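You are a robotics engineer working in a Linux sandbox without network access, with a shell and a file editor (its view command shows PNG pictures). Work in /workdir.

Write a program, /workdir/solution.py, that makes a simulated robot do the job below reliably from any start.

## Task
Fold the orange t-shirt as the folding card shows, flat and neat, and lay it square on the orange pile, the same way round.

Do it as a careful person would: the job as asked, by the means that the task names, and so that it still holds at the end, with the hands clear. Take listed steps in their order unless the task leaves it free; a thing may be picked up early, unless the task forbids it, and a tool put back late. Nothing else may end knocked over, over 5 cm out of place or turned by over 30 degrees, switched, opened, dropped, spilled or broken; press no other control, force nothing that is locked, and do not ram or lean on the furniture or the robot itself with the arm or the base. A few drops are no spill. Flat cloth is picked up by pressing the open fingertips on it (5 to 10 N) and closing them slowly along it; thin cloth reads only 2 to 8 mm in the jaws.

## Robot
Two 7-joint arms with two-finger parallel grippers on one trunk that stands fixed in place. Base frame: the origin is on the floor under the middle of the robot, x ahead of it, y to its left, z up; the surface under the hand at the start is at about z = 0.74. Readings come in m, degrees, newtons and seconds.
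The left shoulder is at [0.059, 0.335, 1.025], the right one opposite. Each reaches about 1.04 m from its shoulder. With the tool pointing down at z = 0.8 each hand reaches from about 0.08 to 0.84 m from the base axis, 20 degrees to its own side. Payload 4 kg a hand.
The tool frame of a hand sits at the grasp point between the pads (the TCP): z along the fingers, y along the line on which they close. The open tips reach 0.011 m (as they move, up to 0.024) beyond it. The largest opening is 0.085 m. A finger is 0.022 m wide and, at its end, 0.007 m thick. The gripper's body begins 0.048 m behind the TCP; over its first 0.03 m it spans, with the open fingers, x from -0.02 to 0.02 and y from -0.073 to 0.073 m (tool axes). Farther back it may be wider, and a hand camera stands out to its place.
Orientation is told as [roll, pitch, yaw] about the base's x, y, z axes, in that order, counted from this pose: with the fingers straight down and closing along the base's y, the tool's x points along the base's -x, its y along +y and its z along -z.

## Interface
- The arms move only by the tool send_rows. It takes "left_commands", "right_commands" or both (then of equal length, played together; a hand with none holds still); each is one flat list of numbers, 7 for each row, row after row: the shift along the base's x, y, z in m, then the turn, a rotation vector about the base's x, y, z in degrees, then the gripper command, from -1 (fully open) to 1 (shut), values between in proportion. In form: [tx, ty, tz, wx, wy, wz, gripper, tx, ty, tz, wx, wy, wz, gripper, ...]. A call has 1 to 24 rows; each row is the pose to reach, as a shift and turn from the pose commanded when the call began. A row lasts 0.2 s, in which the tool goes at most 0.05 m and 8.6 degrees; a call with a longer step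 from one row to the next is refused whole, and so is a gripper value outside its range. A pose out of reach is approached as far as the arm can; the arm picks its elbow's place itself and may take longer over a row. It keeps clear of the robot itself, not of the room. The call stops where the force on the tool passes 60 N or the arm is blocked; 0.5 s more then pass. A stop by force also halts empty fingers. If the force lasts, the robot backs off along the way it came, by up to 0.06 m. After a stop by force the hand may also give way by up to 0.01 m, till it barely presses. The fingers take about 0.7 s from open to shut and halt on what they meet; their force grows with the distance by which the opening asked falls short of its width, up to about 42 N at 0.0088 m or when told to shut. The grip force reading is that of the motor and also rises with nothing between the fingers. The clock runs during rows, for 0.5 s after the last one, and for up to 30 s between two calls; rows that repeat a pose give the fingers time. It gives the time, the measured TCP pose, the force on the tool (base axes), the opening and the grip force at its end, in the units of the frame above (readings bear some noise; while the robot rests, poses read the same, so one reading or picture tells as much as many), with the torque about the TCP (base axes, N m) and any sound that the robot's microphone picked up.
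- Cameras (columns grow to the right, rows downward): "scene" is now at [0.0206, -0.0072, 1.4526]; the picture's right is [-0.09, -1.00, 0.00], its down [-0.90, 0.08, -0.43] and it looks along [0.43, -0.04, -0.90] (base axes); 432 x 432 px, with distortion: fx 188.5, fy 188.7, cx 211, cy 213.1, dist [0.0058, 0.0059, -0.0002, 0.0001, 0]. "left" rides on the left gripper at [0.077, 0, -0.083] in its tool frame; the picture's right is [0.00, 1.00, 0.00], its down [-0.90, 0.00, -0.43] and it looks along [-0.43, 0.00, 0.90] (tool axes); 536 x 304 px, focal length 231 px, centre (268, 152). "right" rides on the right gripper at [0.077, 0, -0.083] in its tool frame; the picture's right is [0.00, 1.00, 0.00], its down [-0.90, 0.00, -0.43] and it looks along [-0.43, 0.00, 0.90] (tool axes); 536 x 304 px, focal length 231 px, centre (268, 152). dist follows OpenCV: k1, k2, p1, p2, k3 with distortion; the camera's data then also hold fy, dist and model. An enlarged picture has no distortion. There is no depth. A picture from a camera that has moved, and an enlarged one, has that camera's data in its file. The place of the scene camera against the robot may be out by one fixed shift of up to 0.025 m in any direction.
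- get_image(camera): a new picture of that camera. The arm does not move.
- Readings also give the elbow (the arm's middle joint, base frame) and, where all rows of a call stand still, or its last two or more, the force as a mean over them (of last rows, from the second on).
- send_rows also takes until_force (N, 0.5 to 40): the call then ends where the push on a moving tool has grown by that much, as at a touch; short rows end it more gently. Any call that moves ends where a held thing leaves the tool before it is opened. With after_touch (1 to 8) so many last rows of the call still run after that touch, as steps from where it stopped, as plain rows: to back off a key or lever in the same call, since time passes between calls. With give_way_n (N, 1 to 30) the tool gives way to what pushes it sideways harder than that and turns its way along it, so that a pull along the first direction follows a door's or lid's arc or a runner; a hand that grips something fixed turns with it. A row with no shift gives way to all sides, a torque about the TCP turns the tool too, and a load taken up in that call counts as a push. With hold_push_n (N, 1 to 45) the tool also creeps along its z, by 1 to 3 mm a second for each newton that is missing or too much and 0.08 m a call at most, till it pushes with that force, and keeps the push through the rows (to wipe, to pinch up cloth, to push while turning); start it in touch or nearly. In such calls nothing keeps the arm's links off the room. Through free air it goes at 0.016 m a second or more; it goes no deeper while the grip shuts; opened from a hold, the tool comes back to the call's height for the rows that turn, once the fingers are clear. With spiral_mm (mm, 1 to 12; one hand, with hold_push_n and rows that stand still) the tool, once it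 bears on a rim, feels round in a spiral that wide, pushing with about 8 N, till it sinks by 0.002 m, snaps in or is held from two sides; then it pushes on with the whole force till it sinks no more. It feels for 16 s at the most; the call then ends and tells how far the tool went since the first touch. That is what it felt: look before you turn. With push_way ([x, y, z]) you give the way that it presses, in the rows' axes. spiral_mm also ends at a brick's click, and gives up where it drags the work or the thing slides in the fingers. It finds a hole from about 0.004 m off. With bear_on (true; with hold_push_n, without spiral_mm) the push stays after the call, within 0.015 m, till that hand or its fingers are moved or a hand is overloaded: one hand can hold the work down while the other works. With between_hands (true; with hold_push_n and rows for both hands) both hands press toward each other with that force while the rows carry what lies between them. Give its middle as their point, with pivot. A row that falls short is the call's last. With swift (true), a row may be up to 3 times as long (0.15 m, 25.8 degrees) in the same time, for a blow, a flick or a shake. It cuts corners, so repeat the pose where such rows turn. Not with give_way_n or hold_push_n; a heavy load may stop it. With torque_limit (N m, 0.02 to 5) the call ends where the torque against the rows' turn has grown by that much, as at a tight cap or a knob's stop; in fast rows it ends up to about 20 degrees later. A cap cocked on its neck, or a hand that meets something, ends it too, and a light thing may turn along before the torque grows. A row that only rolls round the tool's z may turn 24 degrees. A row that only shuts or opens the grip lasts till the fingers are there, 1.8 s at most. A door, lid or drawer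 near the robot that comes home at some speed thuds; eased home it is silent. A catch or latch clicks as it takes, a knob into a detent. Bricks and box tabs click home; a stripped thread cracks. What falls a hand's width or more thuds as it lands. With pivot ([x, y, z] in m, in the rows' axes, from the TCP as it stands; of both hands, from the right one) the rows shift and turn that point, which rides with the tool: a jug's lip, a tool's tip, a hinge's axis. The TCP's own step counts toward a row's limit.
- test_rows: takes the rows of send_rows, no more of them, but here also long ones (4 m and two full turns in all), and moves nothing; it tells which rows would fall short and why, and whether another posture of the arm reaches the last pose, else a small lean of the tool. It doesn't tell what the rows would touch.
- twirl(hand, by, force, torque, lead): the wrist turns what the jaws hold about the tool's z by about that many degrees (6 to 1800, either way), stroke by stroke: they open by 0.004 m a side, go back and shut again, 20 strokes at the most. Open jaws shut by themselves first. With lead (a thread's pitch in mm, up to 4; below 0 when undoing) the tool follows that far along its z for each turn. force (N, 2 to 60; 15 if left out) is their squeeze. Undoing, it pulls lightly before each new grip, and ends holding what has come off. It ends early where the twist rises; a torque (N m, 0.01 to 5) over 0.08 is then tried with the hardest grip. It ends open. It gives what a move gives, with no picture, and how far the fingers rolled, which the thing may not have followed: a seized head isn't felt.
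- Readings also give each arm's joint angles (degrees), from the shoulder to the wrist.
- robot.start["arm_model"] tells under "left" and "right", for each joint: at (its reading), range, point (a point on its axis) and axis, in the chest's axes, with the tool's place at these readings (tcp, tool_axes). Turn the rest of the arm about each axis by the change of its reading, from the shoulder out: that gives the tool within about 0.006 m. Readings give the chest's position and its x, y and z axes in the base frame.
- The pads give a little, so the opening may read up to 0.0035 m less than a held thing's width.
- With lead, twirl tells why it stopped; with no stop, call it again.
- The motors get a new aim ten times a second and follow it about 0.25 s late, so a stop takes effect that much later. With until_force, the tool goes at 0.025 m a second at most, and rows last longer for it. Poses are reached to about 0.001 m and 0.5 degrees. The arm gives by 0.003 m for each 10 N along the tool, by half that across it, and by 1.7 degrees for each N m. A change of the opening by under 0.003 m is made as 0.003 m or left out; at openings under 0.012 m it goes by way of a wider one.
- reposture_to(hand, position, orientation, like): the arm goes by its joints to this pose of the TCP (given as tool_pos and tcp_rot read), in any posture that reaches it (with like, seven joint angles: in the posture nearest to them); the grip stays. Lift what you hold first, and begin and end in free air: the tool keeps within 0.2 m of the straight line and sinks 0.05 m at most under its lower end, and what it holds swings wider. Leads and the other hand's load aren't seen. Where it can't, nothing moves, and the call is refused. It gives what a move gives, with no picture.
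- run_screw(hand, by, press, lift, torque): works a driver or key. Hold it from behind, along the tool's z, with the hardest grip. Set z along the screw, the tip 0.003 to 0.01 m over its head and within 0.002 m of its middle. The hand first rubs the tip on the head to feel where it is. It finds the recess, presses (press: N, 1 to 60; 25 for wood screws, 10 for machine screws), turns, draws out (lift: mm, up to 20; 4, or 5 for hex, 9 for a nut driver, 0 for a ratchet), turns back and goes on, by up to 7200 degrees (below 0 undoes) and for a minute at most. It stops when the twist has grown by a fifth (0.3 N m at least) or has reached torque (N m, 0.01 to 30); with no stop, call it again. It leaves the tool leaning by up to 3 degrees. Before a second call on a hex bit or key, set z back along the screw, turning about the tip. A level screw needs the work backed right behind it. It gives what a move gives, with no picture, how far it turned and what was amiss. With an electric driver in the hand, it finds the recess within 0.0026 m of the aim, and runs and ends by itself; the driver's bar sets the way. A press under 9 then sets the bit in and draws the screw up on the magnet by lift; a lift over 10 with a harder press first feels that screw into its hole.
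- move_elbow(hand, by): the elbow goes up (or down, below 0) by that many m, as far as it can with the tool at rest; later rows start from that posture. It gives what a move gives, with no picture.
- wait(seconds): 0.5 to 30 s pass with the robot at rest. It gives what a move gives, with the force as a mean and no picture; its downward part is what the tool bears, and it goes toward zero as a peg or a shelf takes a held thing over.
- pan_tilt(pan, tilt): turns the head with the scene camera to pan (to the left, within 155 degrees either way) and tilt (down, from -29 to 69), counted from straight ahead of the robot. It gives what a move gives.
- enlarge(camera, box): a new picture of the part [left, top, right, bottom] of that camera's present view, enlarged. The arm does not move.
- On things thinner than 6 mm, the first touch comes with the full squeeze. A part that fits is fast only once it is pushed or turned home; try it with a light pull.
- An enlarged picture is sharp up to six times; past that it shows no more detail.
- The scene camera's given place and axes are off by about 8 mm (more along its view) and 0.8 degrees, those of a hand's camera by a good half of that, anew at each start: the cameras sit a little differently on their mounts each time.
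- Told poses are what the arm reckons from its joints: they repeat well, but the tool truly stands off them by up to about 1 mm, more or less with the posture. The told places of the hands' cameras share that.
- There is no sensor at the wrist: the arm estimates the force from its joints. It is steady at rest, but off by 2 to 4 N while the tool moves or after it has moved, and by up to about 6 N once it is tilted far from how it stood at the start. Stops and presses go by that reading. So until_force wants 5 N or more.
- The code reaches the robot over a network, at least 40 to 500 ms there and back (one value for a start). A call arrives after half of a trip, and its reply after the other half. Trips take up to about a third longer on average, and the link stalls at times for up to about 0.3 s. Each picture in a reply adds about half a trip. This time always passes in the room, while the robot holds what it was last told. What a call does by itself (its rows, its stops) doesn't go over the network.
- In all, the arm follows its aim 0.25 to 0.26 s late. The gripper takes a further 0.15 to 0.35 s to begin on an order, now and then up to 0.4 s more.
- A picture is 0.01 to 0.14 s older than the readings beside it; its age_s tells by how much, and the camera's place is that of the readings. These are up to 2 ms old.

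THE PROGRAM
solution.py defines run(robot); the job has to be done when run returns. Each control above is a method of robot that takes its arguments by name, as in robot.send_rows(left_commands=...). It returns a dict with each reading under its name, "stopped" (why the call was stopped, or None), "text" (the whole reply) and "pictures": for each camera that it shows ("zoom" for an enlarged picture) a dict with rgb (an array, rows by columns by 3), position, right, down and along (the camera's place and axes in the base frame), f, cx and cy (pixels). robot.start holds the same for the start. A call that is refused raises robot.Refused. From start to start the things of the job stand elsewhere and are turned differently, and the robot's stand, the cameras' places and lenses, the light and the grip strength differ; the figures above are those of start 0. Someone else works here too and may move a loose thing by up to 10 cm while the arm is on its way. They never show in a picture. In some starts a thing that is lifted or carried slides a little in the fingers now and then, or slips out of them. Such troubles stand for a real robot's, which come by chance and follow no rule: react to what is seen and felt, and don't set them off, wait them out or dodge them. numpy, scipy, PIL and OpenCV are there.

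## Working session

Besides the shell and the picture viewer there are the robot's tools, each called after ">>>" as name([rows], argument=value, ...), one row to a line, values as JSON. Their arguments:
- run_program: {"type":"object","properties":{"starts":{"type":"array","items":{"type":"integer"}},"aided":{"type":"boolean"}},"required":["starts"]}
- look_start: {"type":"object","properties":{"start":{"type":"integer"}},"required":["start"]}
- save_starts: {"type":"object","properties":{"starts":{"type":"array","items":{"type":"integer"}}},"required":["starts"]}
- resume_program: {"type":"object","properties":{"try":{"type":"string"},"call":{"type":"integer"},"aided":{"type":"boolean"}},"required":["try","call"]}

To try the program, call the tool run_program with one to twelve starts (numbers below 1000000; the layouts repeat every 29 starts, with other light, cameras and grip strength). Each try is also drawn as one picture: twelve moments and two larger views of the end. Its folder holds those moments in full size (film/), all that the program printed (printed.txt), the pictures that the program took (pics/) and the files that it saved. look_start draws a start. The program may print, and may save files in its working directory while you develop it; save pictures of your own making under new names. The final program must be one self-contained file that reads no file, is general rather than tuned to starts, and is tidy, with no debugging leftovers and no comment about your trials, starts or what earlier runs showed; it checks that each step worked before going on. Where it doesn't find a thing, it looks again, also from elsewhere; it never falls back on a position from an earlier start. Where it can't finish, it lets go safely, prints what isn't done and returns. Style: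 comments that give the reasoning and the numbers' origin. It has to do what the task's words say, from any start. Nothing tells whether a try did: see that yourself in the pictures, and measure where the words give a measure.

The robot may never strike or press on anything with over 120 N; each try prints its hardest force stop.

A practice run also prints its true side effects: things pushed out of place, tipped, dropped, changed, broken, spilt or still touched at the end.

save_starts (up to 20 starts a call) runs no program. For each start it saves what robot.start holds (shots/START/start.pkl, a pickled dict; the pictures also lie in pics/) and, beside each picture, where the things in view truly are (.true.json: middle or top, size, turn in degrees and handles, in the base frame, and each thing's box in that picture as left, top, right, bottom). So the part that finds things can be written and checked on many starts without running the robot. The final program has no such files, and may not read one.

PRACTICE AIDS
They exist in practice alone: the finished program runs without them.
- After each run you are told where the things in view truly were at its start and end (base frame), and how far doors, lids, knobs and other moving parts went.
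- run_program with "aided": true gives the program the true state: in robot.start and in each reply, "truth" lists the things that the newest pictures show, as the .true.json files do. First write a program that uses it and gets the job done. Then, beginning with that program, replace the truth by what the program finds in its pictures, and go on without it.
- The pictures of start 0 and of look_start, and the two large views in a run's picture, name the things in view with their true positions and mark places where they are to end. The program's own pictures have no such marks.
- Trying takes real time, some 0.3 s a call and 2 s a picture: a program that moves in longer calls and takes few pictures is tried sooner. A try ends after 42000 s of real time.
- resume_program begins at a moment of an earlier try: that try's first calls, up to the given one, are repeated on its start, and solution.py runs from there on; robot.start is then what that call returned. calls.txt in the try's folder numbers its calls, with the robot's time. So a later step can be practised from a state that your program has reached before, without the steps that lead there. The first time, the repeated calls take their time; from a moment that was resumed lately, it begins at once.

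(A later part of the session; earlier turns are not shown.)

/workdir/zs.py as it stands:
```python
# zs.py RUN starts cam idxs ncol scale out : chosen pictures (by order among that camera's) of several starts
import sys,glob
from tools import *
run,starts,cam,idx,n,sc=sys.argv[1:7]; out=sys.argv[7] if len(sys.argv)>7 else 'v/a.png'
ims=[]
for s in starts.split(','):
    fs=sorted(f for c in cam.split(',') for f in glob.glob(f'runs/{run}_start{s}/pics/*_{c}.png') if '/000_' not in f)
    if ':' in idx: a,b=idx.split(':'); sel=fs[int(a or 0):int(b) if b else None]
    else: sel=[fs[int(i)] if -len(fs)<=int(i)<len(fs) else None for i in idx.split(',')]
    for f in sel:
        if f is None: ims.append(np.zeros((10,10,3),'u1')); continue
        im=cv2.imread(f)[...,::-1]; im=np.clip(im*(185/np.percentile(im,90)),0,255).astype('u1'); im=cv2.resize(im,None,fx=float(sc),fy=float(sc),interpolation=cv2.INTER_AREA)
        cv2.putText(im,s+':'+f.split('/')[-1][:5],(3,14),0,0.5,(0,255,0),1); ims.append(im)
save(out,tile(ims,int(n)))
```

>>> run_program(starts=[0,3,5,9,12,16,22,20,18,26,28], aided=true)

```text
start 0: the program ran to its end; ended at 161 s after 79 calls; force stops 0; side effects: none; picture: runs/010_start0/film.png
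truly, at the start (base frame, m): orange t-shirt middle [0.521, 0.037, 0.742], its own corners (two of the hem, then the upper outer ends) [[0.282, 0.193, 0.742], [0.298, -0.14, 0.742], [0.648, -0.209, 0.743], [0.623, 0.294, 0.742]], the middle of its top edge [0.724, 0.047, 0.742], 100% lying open; folded orange t-shirt middle [0.463, 0.46, 0.771], turned -121.0 degrees; folded orange t-shirt middle [0.471, 0.463, 0.75], turned -123.0 degrees; folding card middle [0.845, 0.199, 0.873], turned -87.0 degrees
truly, at the end (base frame, m): orange t-shirt middle [0.464, 0.46, 0.798], its own corners (two of the hem, then the upper outer ends) [[0.567, 0.465, 0.786], [0.508, 0.39, 0.788], [0.513, 0.45, 0.814], [0.469, 0.397, 0.806]], the middle of its top edge [0.558, 0.41, 0.783], 26% lying open; folded orange t-shirt middle [0.46, 0.462, 0.771], turned -120.0 degrees; folded orange t-shirt middle [0.469, 0.464, 0.75], turned -123.0 degrees

start 3: the program ran to its end; ended at 164 s after 82 calls; force stops 0; side effects: none; picture: runs/010_start3/film.png
truly, at the start (base frame, m): orange t-shirt middle [0.45, -0.003, 0.742], its own corners (two of the hem, then the upper outer ends) [[0.216, 0.16, 0.742], [0.222, -0.173, 0.742], [0.569, -0.253, 0.743], [0.56, 0.252, 0.743]], the middle of its top edge [0.653, 0.001, 0.742], 100% lying open; folded orange t-shirt middle [0.368, 0.358, 0.771], turned -98.0 degrees; folded orange t-shirt middle [0.378, 0.354, 0.75], turned -100.0 degrees; folding card middle [0.792, 0.228, 0.873], turned -86.0 degrees
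truly, at the end (base frame, m): orange t-shirt middle [0.362, 0.354, 0.796], its own corners (two of the hem, then the upper outer ends) [[0.447, 0.432, 0.794], [0.41, 0.276, 0.786], [0.42, 0.39, 0.796], [0.405, 0.287, 0.802]], the middle of its top edge [0.479, 0.321, 0.781], 27% lying open; folded orange t-shirt middle [0.368, 0.358, 0.771], turned -98.0 degrees; folded orange t-shirt middle [0.378, 0.354, 0.75], turned -100.0 degrees

start 5: the program ran to its end; ended at 180 s after 87 calls; force stops 0; side effects: none; picture: runs/010_start5/film.png
truly, at the start (base frame, m): orange t-shirt middle [0.476, -0.013, 0.742], its own corners (two of the hem, then the upper outer ends) [[0.235, 0.14, 0.742], [0.255, -0.192, 0.742], [0.605, -0.258, 0.743], [0.576, 0.246, 0.743]], the middle of its top edge [0.679, -0.001, 0.742], 100% lying open; folded orange t-shirt middle [0.432, 0.456, 0.771], turned -100.0 degrees; folded orange t-shirt middle [0.442, 0.454, 0.75], turned -103.0 degrees; folding card middle [0.811, 0.218, 0.873], turned -90.0 degrees
truly, at the end (base frame, m): orange t-shirt middle [0.428, 0.458, 0.797], its own corners (two of the hem, then the upper outer ends) [[0.524, 0.516, 0.793], [0.464, 0.374, 0.792], [0.488, 0.508, 0.804], [0.47, 0.383, 0.793]], the middle of its top edge [0.547, 0.43, 0.778], 27% lying open; folded orange t-shirt middle [0.432, 0.456, 0.771], turned -100.0 degrees; folded orange t-shirt middle [0.442, 0.454, 0.75], turned -103.0 degrees

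start 9: the program ran to its end; ended at 125 s after 51 calls; force stops 0; side effects: child tee is still touched; picture: runs/010_start9/film.png
truly, at the start (base frame, m): orange t-shirt middle [0.519, -0.02, 0.742], its own corners (two of the hem, then the upper outer ends) [[0.273, 0.124, 0.742], [0.304, -0.208, 0.742], [0.657, -0.261, 0.743], [0.61, 0.241, 0.743]], the middle of its top edge [0.721, -0.002, 0.742], 100% lying open; folded orange t-shirt middle [0.459, 0.366, 0.771], turned -81.0 degrees; folded orange t-shirt middle [0.47, 0.377, 0.75], turned -84.0 degrees; folding card middle [0.836, 0.286, 0.873], turned -85.0 degrees
truly, at the end (base frame, m): orange t-shirt middle [0.488, -0.06, 0.743], its own corners (two of the hem, then the upper outer ends) [[0.705, 0.101, 0.742], [0.7, -0.203, 0.742], [0.375, -0.3, 0.742], [0.382, 0.187, 0.748]], the middle of its top edge [0.293, -0.06, 0.742], 98% lying open

start 12: the program ran to its end; ended at 179 s after 80 calls; force stops 0; side effects: none; picture: runs/010_start12/film.png
truly, at the start (base frame, m): orange t-shirt middle [0.472, 0.021, 0.742], its own corners (two of the hem, then the upper outer ends) [[0.227, 0.166, 0.742], [0.256, -0.165, 0.742], [0.608, -0.221, 0.743], [0.564, 0.282, 0.743]], the middle of its top edge [0.674, 0.038, 0.742], 100% lying open; folded orange t-shirt middle [0.521, 0.421, 0.771], turned -100.0 degrees; folded orange t-shirt middle [0.531, 0.419, 0.75], turned -103.0 degrees; folding card middle [0.789, 0.285, 0.873], turned -94.0 degrees
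truly, at the end (base frame, m): orange t-shirt middle [0.539, 0.43, 0.8], its own corners (two of the hem, then the upper outer ends) [[0.624, 0.469, 0.784], [0.606, 0.371, 0.791], [0.595, 0.474, 0.805], [0.598, 0.394, 0.8]], the middle of its top edge [0.632, 0.408, 0.782], 25% lying open; folded orange t-shirt middle [0.521, 0.421, 0.771], turned -100.0 degrees; folded orange t-shirt middle [0.531, 0.419, 0.75], turned -103.0 degrees; folding card middle [0.789, 0.285, 0.873], turned -94.0 degrees

start 16: the program ran to its end; ended at 225 s after 103 calls; force stops 0; side effects: none; picture: runs/010_start16/film.png
truly, at the start (base frame, m): orange t-shirt middle [0.507, 0.052, 0.742], its own corners (two of the hem, then the upper outer ends) [[0.27, 0.211, 0.742], [0.281, -0.121, 0.742], [0.63, -0.196, 0.743], [0.614, 0.308, 0.743]], the middle of its top edge [0.71, 0.059, 0.742], 100% lying open; folded orange t-shirt middle [0.529, 0.531, 0.771], turned -75.0 degrees; folding card middle [0.845, 0.225, 0.873], turned -92.0 degrees; folded orange t-shirt middle [0.538, 0.543, 0.75], turned -77.0 degrees
truly, at the end (base frame, m): orange t-shirt middle [0.533, 0.537, 0.793], its own corners (two of the hem, then the upper outer ends) [[0.605, 0.64, 0.782], [0.648, 0.462, 0.788], [0.546, 0.56, 0.804], [0.59, 0.508, 0.786]], the middle of its top edge [0.638, 0.569, 0.78], 30% lying open; folded orange t-shirt middle [0.529, 0.531, 0.771], turned -75.0 degrees; folded orange t-shirt middle [0.538, 0.543, 0.75], turned -77.0 degrees

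start 22: the program ran to its end; ended at 68 s after 29 calls; force stops 0; side effects: none; picture: runs/010_start22/film.png
truly, at the start (base frame, m): orange t-shirt middle [0.544, -0.091, 0.742], its own corners (two of the hem, then the upper outer ends) [[0.304, 0.062, 0.742], [0.322, -0.271, 0.742], [0.672, -0.337, 0.742], [0.644, 0.167, 0.743]], the middle of its top edge [0.747, -0.08, 0.742], 100% lying open; folded orange t-shirt middle [0.451, 0.25, 0.771], turned -88.0 degrees; folded orange t-shirt middle [0.461, 0.255, 0.75], turned -90.0 degrees
truly, at the end (base frame, m): orange t-shirt middle [0.51, -0.145, 0.745], its own corners (two of the hem, then the upper outer ends) [[0.697, 0.015, 0.741], [0.717, -0.291, 0.742], [0.399, -0.391, 0.745], [0.399, 0.099, 0.747]], the middle of its top edge [0.413, -0.151, 0.753], 89% lying open; folded orange t-shirt middle [0.451, 0.25, 0.771], turned -88.0 degrees; folded orange t-shirt middle [0.461, 0.255, 0.75], turned -90.0 degrees

start 20: the program ran to its end; ended at 125 s after 59 calls; force stops 0; side effects: none; picture: runs/010_start20/film.png
truly, at the start (base frame, m): orange t-shirt middle [0.451, 0.002, 0.742], its own corners (two of the hem, then the upper outer ends) [[0.208, 0.15, 0.742], [0.233, -0.182, 0.742], [0.585, -0.241, 0.743], [0.547, 0.262, 0.743]], the middle of its top edge [0.653, 0.017, 0.742], 100% lying open; folded orange t-shirt middle [0.354, 0.429, 0.771], turned -99.0 degrees; folding card middle [0.796, 0.186, 0.873], turned -91.0 degrees; folded orange t-shirt middle [0.364, 0.426, 0.75], turned -102.0 degrees
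truly, at the end (base frame, m): orange t-shirt middle [0.457, 0.024, 0.747], its own corners (two of the hem, then the upper outer ends) [[0.66, 0.049, 0.764], [0.649, -0.032, 0.76], [0.366, 0.048, 0.751], [0.402, 0.231, 0.747]], the middle of its top edge [0.261, 0.014, 0.742], 63% lying open; folded orange t-shirt middle [0.354, 0.429, 0.771], turned -99.0 degrees; folded orange t-shirt middle [0.364, 0.426, 0.75], turned -102.0 degrees; folding card middle [0.796, 0.186, 0.873], turned -91.0 degrees

start 18: the program ran to its end; ended at 59 s after 29 calls; force stops 0; side effects: none; picture: runs/010_start18/film.png
truly, at the start (base frame, m): orange t-shirt middle [0.479, -0.015, 0.742], its own corners (two of the hem, then the upper outer ends) [[0.24, 0.141, 0.742], [0.255, -0.191, 0.742], [0.605, -0.261, 0.743], [0.582, 0.243, 0.743]], the middle of its top edge [0.682, -0.005, 0.742], 100% lying open; folded orange t-shirt middle [0.461, 0.437, 0.771], turned -79.0 degrees; folded orange t-shirt middle [0.472, 0.449, 0.75], turned -82.0 degrees; folding card middle [0.78, 0.261, 0.873], turned -90.0 degrees
truly, at the end (base frame, m): orange t-shirt middle [0.445, -0.001, 0.744], its own corners (two of the hem, then the upper outer ends) [[0.664, 0.167, 0.742], [0.667, -0.152, 0.753], [0.34, -0.247, 0.752], [0.321, 0.242, 0.747]], the middle of its top edge [0.352, -0.011, 0.748], 90% lying open; folded orange t-shirt middle [0.461, 0.437, 0.771], turned -79.0 degrees; folded orange t-shirt middle [0.472, 0.449, 0.75], turned -82.0 degrees; folding card middle [0.78, 0.261, 0.873], turned -90.0 degrees

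start 26: the program ran to its end; ended at 238 s after 97 calls; force stops 0; side effects: none; picture: runs/010_start26/film.png
truly, at the start (base frame, m): orange t-shirt middle [0.472, -0.085, 0.742], its own corners (two of the hem, then the upper outer ends) [[0.229, 0.064, 0.742], [0.253, -0.268, 0.742], [0.604, -0.329, 0.743], [0.568, 0.175, 0.742]], the middle of its top edge [0.674, -0.071, 0.742], 100% lying open; folding card middle [0.791, 0.133, 0.873], turned -92.0 degrees; folded orange t-shirt middle [0.508, 0.43, 0.771], turned -75.0 degrees; folded orange t-shirt middle [0.518, 0.442, 0.75], turned -77.0 degrees
truly, at the end (base frame, m): orange t-shirt middle [0.503, 0.433, 0.797], its own corners (two of the hem, then the upper outer ends) [[0.561, 0.545, 0.781], [0.593, 0.332, 0.775], [0.558, 0.481, 0.806], [0.556, 0.406, 0.799]], the middle of its top edge [0.594, 0.458, 0.789], 26% lying open; folded orange t-shirt middle [0.508, 0.43, 0.771], turned -75.0 degrees; folded orange t-shirt middle [0.518, 0.442, 0.75], turned -77.0 degrees

start 28: the program ran to its end; ended at 180 s after 98 calls; force stops 0; side effects: none; picture: runs/010_start28/film.png
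truly, at the start (base frame, m): orange t-shirt middle [0.503, 0.036, 0.742], its own corners (two of the hem, then the upper outer ends) [[0.27, 0.201, 0.742], [0.273, -0.132, 0.742], [0.619, -0.215, 0.743], [0.615, 0.289, 0.743]], the middle of its top edge [0.706, 0.038, 0.742], 100% lying open; folded orange t-shirt middle [0.446, 0.49, 0.771], turned -113.0 degrees; folded orange t-shirt middle [0.455, 0.494, 0.75], turned -115.0 degrees; folding card middle [0.833, 0.234, 0.873], turned -90.0 degrees
truly, at the end (base frame, m): orange t-shirt middle [0.443, 0.471, 0.795], its own corners (two of the hem, then the upper outer ends) [[0.527, 0.569, 0.76], [0.463, 0.365, 0.764], [0.51, 0.475, 0.799], [0.525, 0.436, 0.784]], the middle of its top edge [0.519, 0.382, 0.765], 33% lying open; folded orange t-shirt middle [0.446, 0.49, 0.771], turned -113.0 degrees; folded orange t-shirt middle [0.455, 0.494, 0.75], turned -115.0 degrees
```

```bash
cd /workdir && for s in 0 3 5 9 12 16 22 20 18 26 28; do echo "== $s"; cat runs/010_start$s/log.txt | cut -c1-170; done; python3 zs.py 010 0,3,5,12,16,26,28 zoom -1 4 0.9
```

```text
== 0
[13 26 81] calibration 1.0 2.9
[16 26 87] shirt 0.291 0.024 3.5 | true 0.290 0.026 2.8
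[19 39 553] pinch 2.8 2.8
[22 44 759] up
[28 54 1081] side 0.728 0.009 182.2 fit 4.2 11.4 35.6 at 0.025 0.159 0.320 0.224
[31 62 1229] pinch 2.8 2.3
[34 65 1346] over
[39 73 1440] side 0.736 -0.004 181.4 fit 6.7 23.0 32.8 at 0.022 -0.166 0.328 -0.254
[42 87 1711] pinch 2.3 2.3
[45 90 1835] over
[50 97 1946] strip 0.158 0.163 0.163 0.161 0.155 0.221 0.214 0.228 179.9
[53 114 2404] pinch 2.3 3.7
[62 128 2759] packet 0.174 0.224 0.107 0.107 180.7
[65 138 2968] pinch 6.0 5.5
[69 145 3229] hang
[71 148 3374] laid
[74 152 3465] laid
[79 161 3489] done 0.821 0.107 0.006
== 3
[13 26 87] calibration 1.1 2.4
[16 26 94] shirt 0.219 -0.007 1.2 | true 0.219 -0.006 1.0
[19 34 323] pinch 1.7 1.7
[22 38 499] up
[28 49 777] side 0.661 -0.051 179.7 fit 5.9 23.0 39.9 at 0.043 0.164 0.330 0.227
[31 61 1209] pinch 4.3 5.3
[34 65 1347] over
[40 73 1477] side 0.667 -0.054 180.6 fit 18.8 33.7 40.5 at 0.060 -0.168 0.323 -0.237
[43 86 1772] pinch 3.6 5.6
[46 89 1949] over
[52 99 2138] strip 0.074 0.153 0.148 0.134 0.118 0.201 0.203 0.229 177.1
[55 111 2471] pinch 5.3 2.3
[63 123 2768] packet 0.165 0.236 0.112 0.108 173.4
[66 132 2944] pinch 3.3 6.9
[70 139 3164] hang
[72 143 3304] laid
[75 148 3399] laid
[82 164 3440] done 0.821 0.115 -0.021
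== 5
[13 28 87] calibration 0.948 2.6
[16 28 94] shirt 0.245 -0.026 3.4 | true 0.245 -0.026 3.4
[19 42 611] pinch 3.2 2.8
[22 46 839] up
[28 57 1127] side 0.681 0.003 180.8 fit 4.7 21.9 33.5 at 0.051 0.164 0.338 0.248
[31 70 1407] pinch 3.6 2.4
[34 74 1535] over
[39 82 1662] side 0.695 0.017 186.5 fit 8.8 25.4 32.5 at 0.056 -0.168 0.320 -0.257
[42 95 1970] pinch 3.2 2.4
[45 99 2123] over
[50 106 2257] strip 0.000 0.171 0.157 0.153 0.130 0.211 0.200 0.227 178.7
[53 115 2438] pinch 0.800 3.2
[58 123 2671] strip 0.000 0.174 0.157 0.155 0.132 0.205 0.198 0.227 178.3
[61 130 2771] pinch 2.4 3.2
[69 143 3043] packet 0.162 0.233 0.111 0.110 178.0
[72 154 3235] pinch 6.0 6.4
[76 162 3458] hang
[78 166 3567] laid
[81 170 3744] laid
[87 180 3780] done 0.820 0.118 -0.006
== 9
[13 29 94] calibration 1.4 3.3
[16 29 104] shirt 0.289 -0.044 6.0 | true 0.288 -0.042 5.3
[19 44 635] pinch 3.1 3.1
[22 50 934] up
[28 62 1227] side 0.719 -0.044 181.5 fit 5.9 13.8 22.8 at 0.042 0.164 0.338 0.242
[31 75 1499] pinch 2.5 0.900
[36 84 1665] side 0.720 -0.043 182.6 fit 7.8 14.3 22.8 at 0.043 0.165 0.345 0.242
[39 97 1926] pinch 2.5 0.000
[44 106 2096] side 0.721 -0.048 182.0 fit 7.1 11.8 20.5 at 0.039 0.163 0.343 0.245
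[47 120 2367] pinch 2.5 0.000
[50 124 2545] TROUBLE the cloth would not stay in the fingers
== 12
[13 28 95] calibration 1.0 3.2
[16 28 103] shirt 0.241 -0.000 5.3 | true 0.241 0.001 5.0
[19 38 368] pinch 2.0 1.5
[22 44 655] up
[28 56 1017] side 0.679 -0.006 179.2 fit 6.5 12.3 34.7 at 0.023 0.163 0.342 0.222
[31 69 1380] pinch 2.9 6.8
[34 73 1534] over
[40 83 1693] side 0.687 -0.018 179.0 fit 8.8 36.9 39.2 at 0.028 -0.166 0.319 -0.241
[43 96 1988] pinch 4.0 2.4
[46 101 2169] over
[51 108 2304] strip 0.151 0.150 0.140 0.146 0.131 0.210 0.206 0.234 175.1
[54 122 2696] pinch 6.8 4.8
[62 136 3035] packet 0.151 0.224 0.113 0.110 176.7
[65 151 3340] pinch 3.3 2.4
[69 159 3568] hang
[71 164 3710] laid
[74 168 3885] laid
[80 178 3919] done 0.831 0.112 0.006
== 16
[13 28 86] calibration 0.901 1.9
[16 28 95] shirt 0.276 0.044 2.4 | true 0.276 0.045 1.9
[19 46 723] pinch 2.3 1.6
[22 50 969] up
[28 61 1224] side 0.711 0.002 181.1 fit 5.3 13.7 34.2 at 0.040 0.155
[31 73 1448] pinch 3.1
[33 76 1522] over
[39 84 1621] side 0.725 0.030 187.8 fit 5.0 49.3 70.8 at 0.330 0.204
[42 96 1878] pinch 3.9
[44 99 1992] over
[50 109 2113] side 0.724 0.029 187.6 fit 4.3 16.1 24.5 at 0.022 -0.166
[53 116 2221] pinch 2.3
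[55 119 2295] over
[61 128 2403] side 0.731 -0.012 184.2 fit 28.9 40.6 45.0 at 0.306 -0.267
[64 139 2684] pinch 2.9
[66 143 2788] over
[72 151 2889] strip 0.181 0.181 0.173 0.164 0.155 0.205 0.207 0.232 185.2
[75 165 3149] pinch 7.3 2.9
[84 181 3402] packet 0.182 0.225 0.104 0.108 185.5
[87 190 3527] pinch 5.7 6.5
[91 201 4025] hang
[93 204 4198] laid
[96 210 4334] laid
[103 225 4365] done 0.815 0.115 0.008
== 22
[13 30 110] calibration 1.1 2.6
[16 30 120] shirt 0.312 -0.108 3.9 | true 0.313 -0.105 3.1
[19 48 660] pinch 3.7 4.1
[22 54 1000] up
[28 66 1335] side 0.731 -0.143 181.0 fit 5.5 68.8 87.3 at 0.028 0.164
[28 66 1335] TROUBLE the collar lies folded over
== 20
[13 30 109] calibration 0.834 1.9
[16 30 118] shirt 0.221 -0.016 4.6 | true 0.221 -0.016 4.3
[19 41 389] pinch 1.5 1.5
[22 47 668] up
[28 60 1075] side 0.659 -0.001 179.4 fit 6.0 11.8 25.5 at 0.033 0.157
[31 72 1361] pinch 4.8
[33 75 1461] over
[38 83 1600] side 0.673 0.000 181.5 fit 8.8 66.7 87.8 at 0.291 0.217
[41 91 1704] pinch 1.9
[43 96 1851] over
[48 103 1956] side 0.674 0.000 181.6 fit 2.9 14.8 22.6 at 0.043 -0.166
[51 112 2054] pinch 2.2
[53 116 2179] over
[58 124 2316] side 0.679 -0.078 169.0 fit 18.1 65.8 89.5 at 0.320 -0.251
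[58 124 2316] TROUBLE the collar lies folded over
== 18
[13 26 98] calibration 1.1 3.4
[16 26 105] shirt 0.247 -0.025 3.1 | true 0.247 -0.025 2.6
[19 42 747] pinch 2.9 3.1
[22 46 1041] up
[28 58 1351] side 0.673 0.005 180.9 fit 6.2 60.5 79.1 at 0.325 0.253
[28 58 1351] TROUBLE the collar lies folded over
== 26
[13 29 115] calibration 1.0 2.8
[16 29 124] shirt 0.241 -0.104 4.8 | true 0.241 -0.102 4.1
[19 49 913] pinch 3.2 2.4
[22 55 1198] up
[28 67 1462] side 0.675 0.008 181.8 fit 3.5 11.2 31.4 at 0.309 0.233
[31 80 1722] pinch 2.4
[33 84 1861] over
[38 92 2004] draw 0.677 0.005 182.0 0.068
[41 101 2130] pinch 2.0
[47 110 2273] side 0.674 -0.041 174.7 fit 6.9 32.8 43.0 at 0.334 -0.248
[50 122 2549] pinch 2.7
[52 126 2699] over
[58 137 2819] draw 0.678 0.008 182.2 0.089
[61 151 3064] pinch 2.0
[67 160 3188] strip 0.161 0.195 0.154 0.168 0.173 0.201 0.195 0.228 178.7
[70 179 3540] pinch 3.2 4.8
[79 195 3894] packet 0.195 0.222 0.113 0.112 178.4
[82 206 4151] pinch 6.0 4.4
[86 216 4459] hang
[88 220 4551] laid
[91 226 4655] laid
[97 237 4680] done 0.820 0.090 0.005
== 28
[13 20 75] calibration 0.878 3.6
[16 20 80] shirt 0.272 0.034 0.851 | true 0.272 0.035 0.516
[19 28 294] pinch 1.9 1.5
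[22 31 490] up
[28 42 800] side 0.716 0.005 181.3 fit 4.3 16.4 27.4 at 0.312 0.239
[31 49 1049] pinch 3.0
[33 52 1167] over
[39 60 1300] draw 0.716 -0.001 181.0 0.042
[42 72 1530] pinch 3.3
[48 80 1648] side 0.710 -0.063 172.0 fit 10.0 30.4 35.3 at 0.328 -0.257
[51 91 1890] pinch 3.7
[53 94 1985] over
[58 100 2075] draw 0.720 -0.040 173.7 0.070
[61 109 2190] pinch 2.2
[68 118 2325] strip 0.116 0.195 0.159 0.163 0.164 0.197 0.185 0.229 173.9
[71 130 2639] pinch 6.3 3.0
[80 143 2906] packet 0.199 0.232 0.108 0.102 185.9
[83 156 3216] pinch 3.0 4.1
[87 163 3419] hang
[89 166 3522] laid
[92 171 3613] laid
[98 180 3638] done 0.831 0.109 -0.071
```

View /workdir/v/a.png

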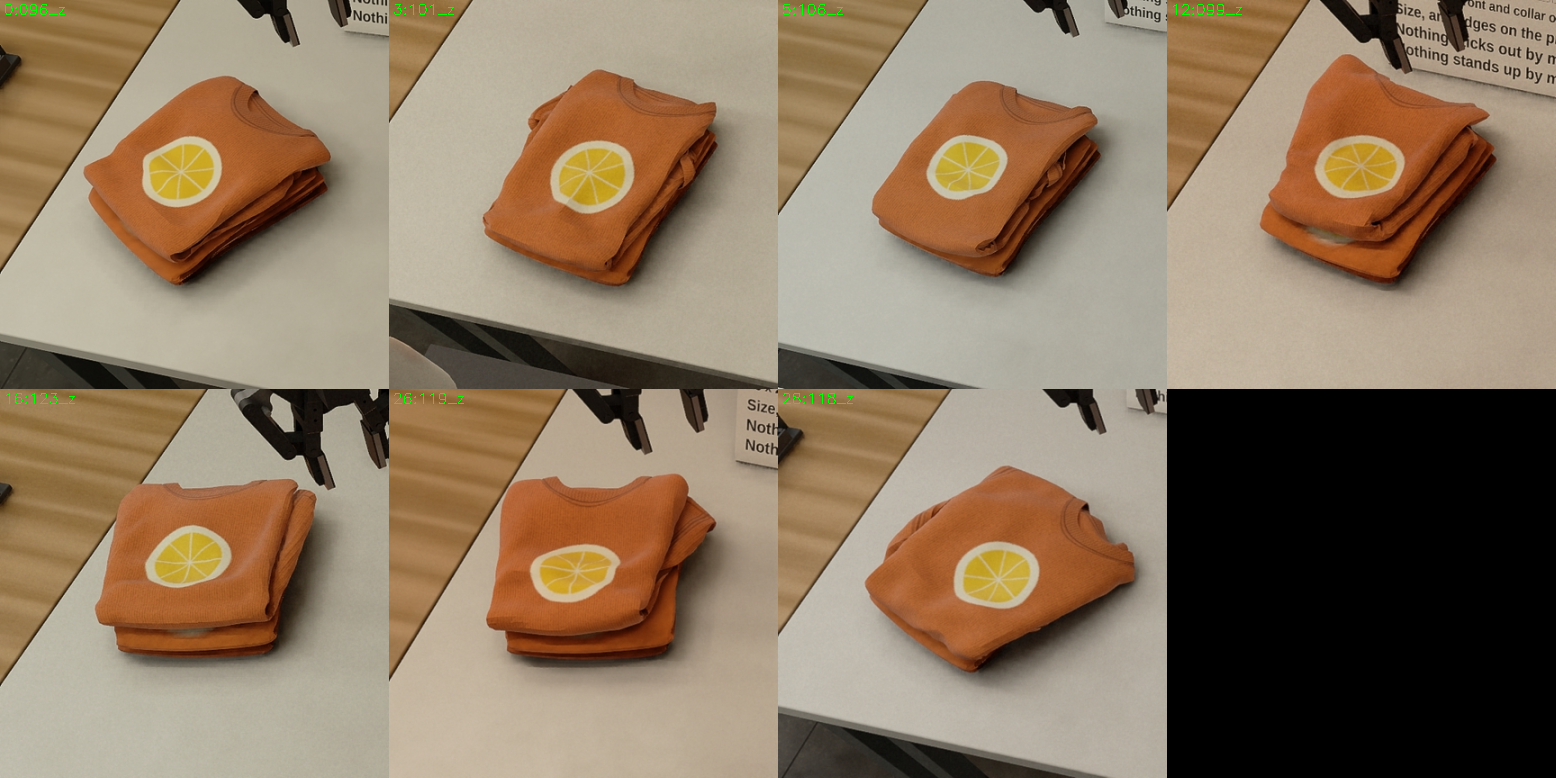

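```bash
cd /workdir && python3 zs.py 010 0,5,3,12 zoom 5,6,7,8,9,10 6 0.72
```

```text
(no output)
```

View /workdir/v/a.png

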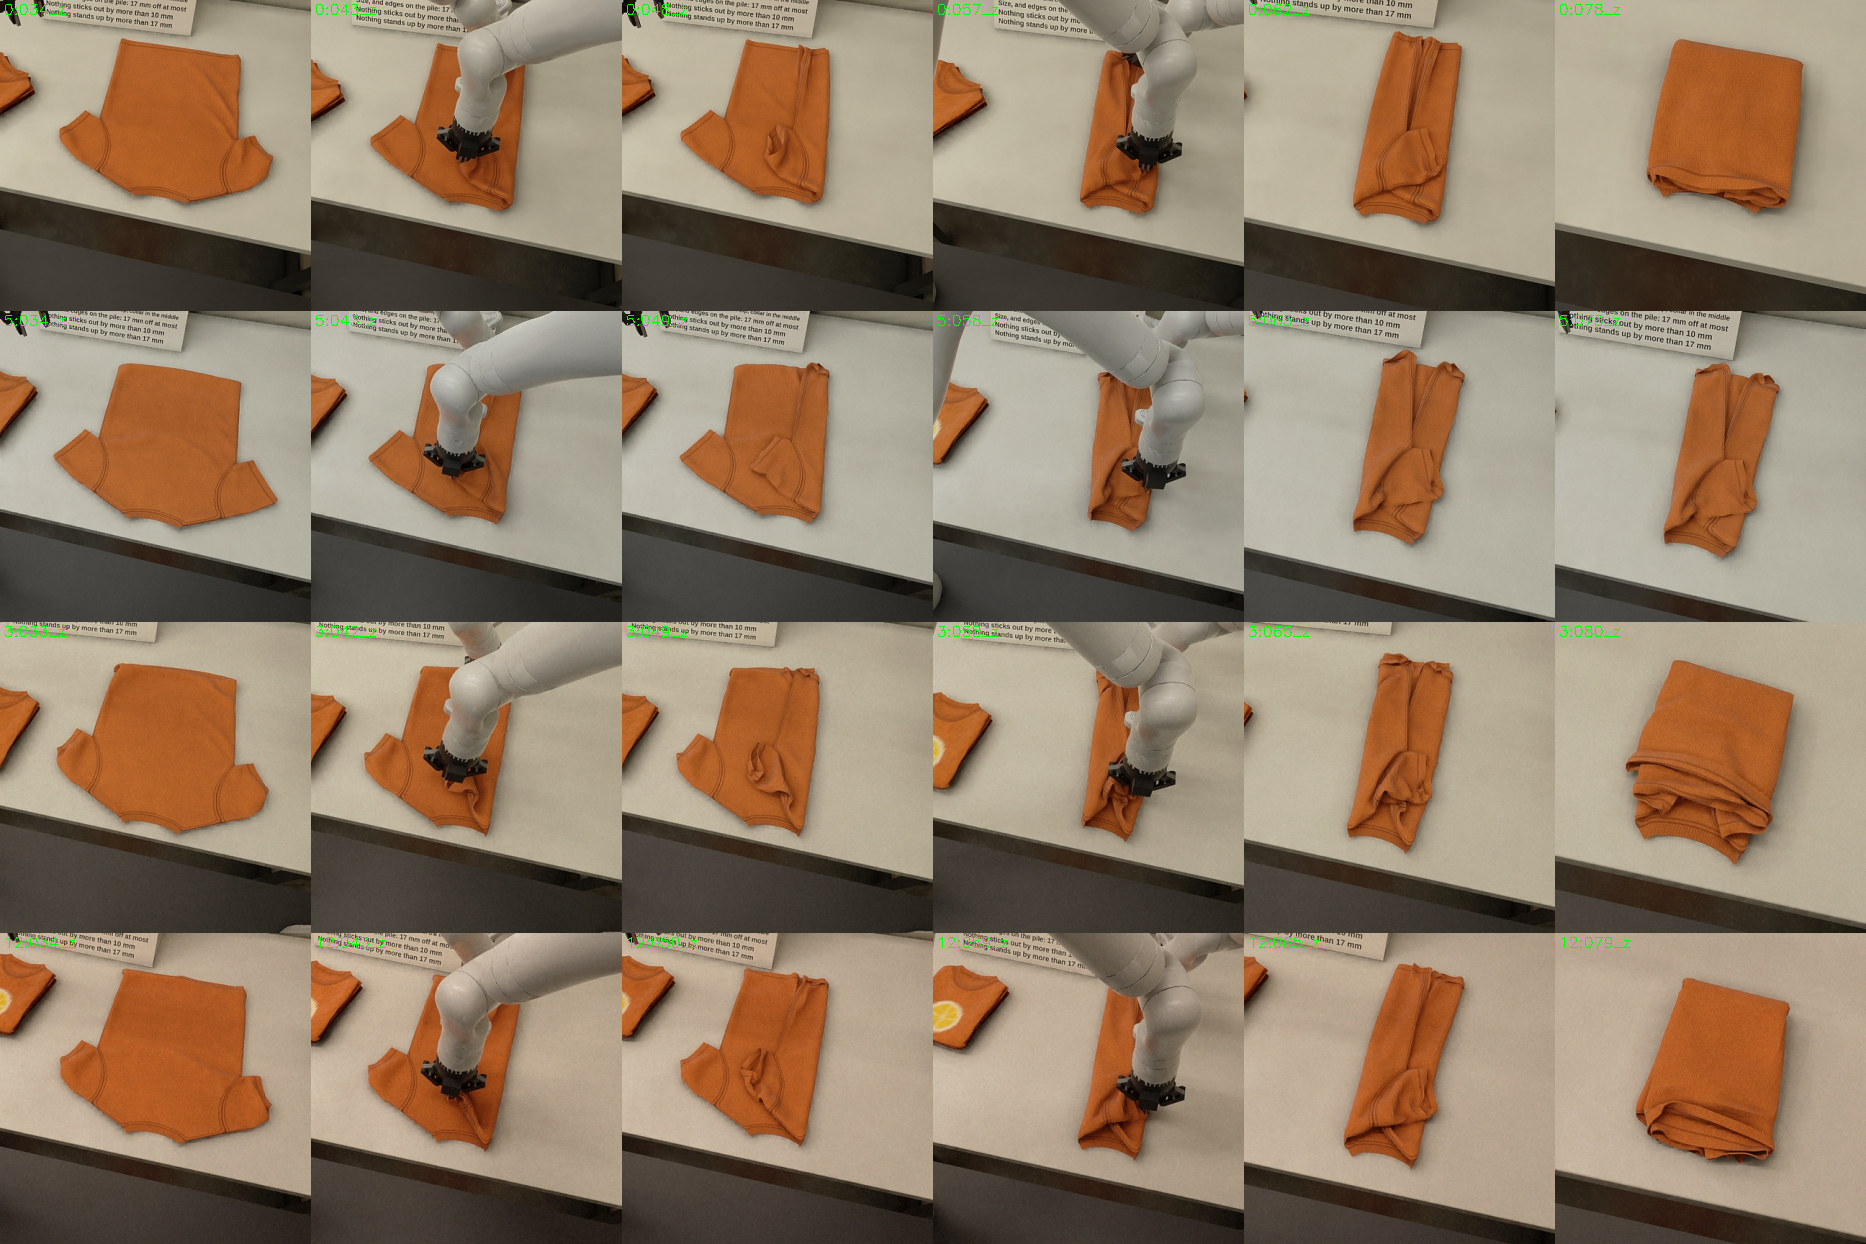

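```bash
cd /workdir && python3 zs.py 010 0,9,22,26,3,12,20,28,5,16,18 zoom 5 4 0.95 v/a.png; python3 zs.py 010 0,9,22,26,3,12,20,28,5,16,18 zoom 4 4 0.95 v/b.png
```

```text
(no output)
```

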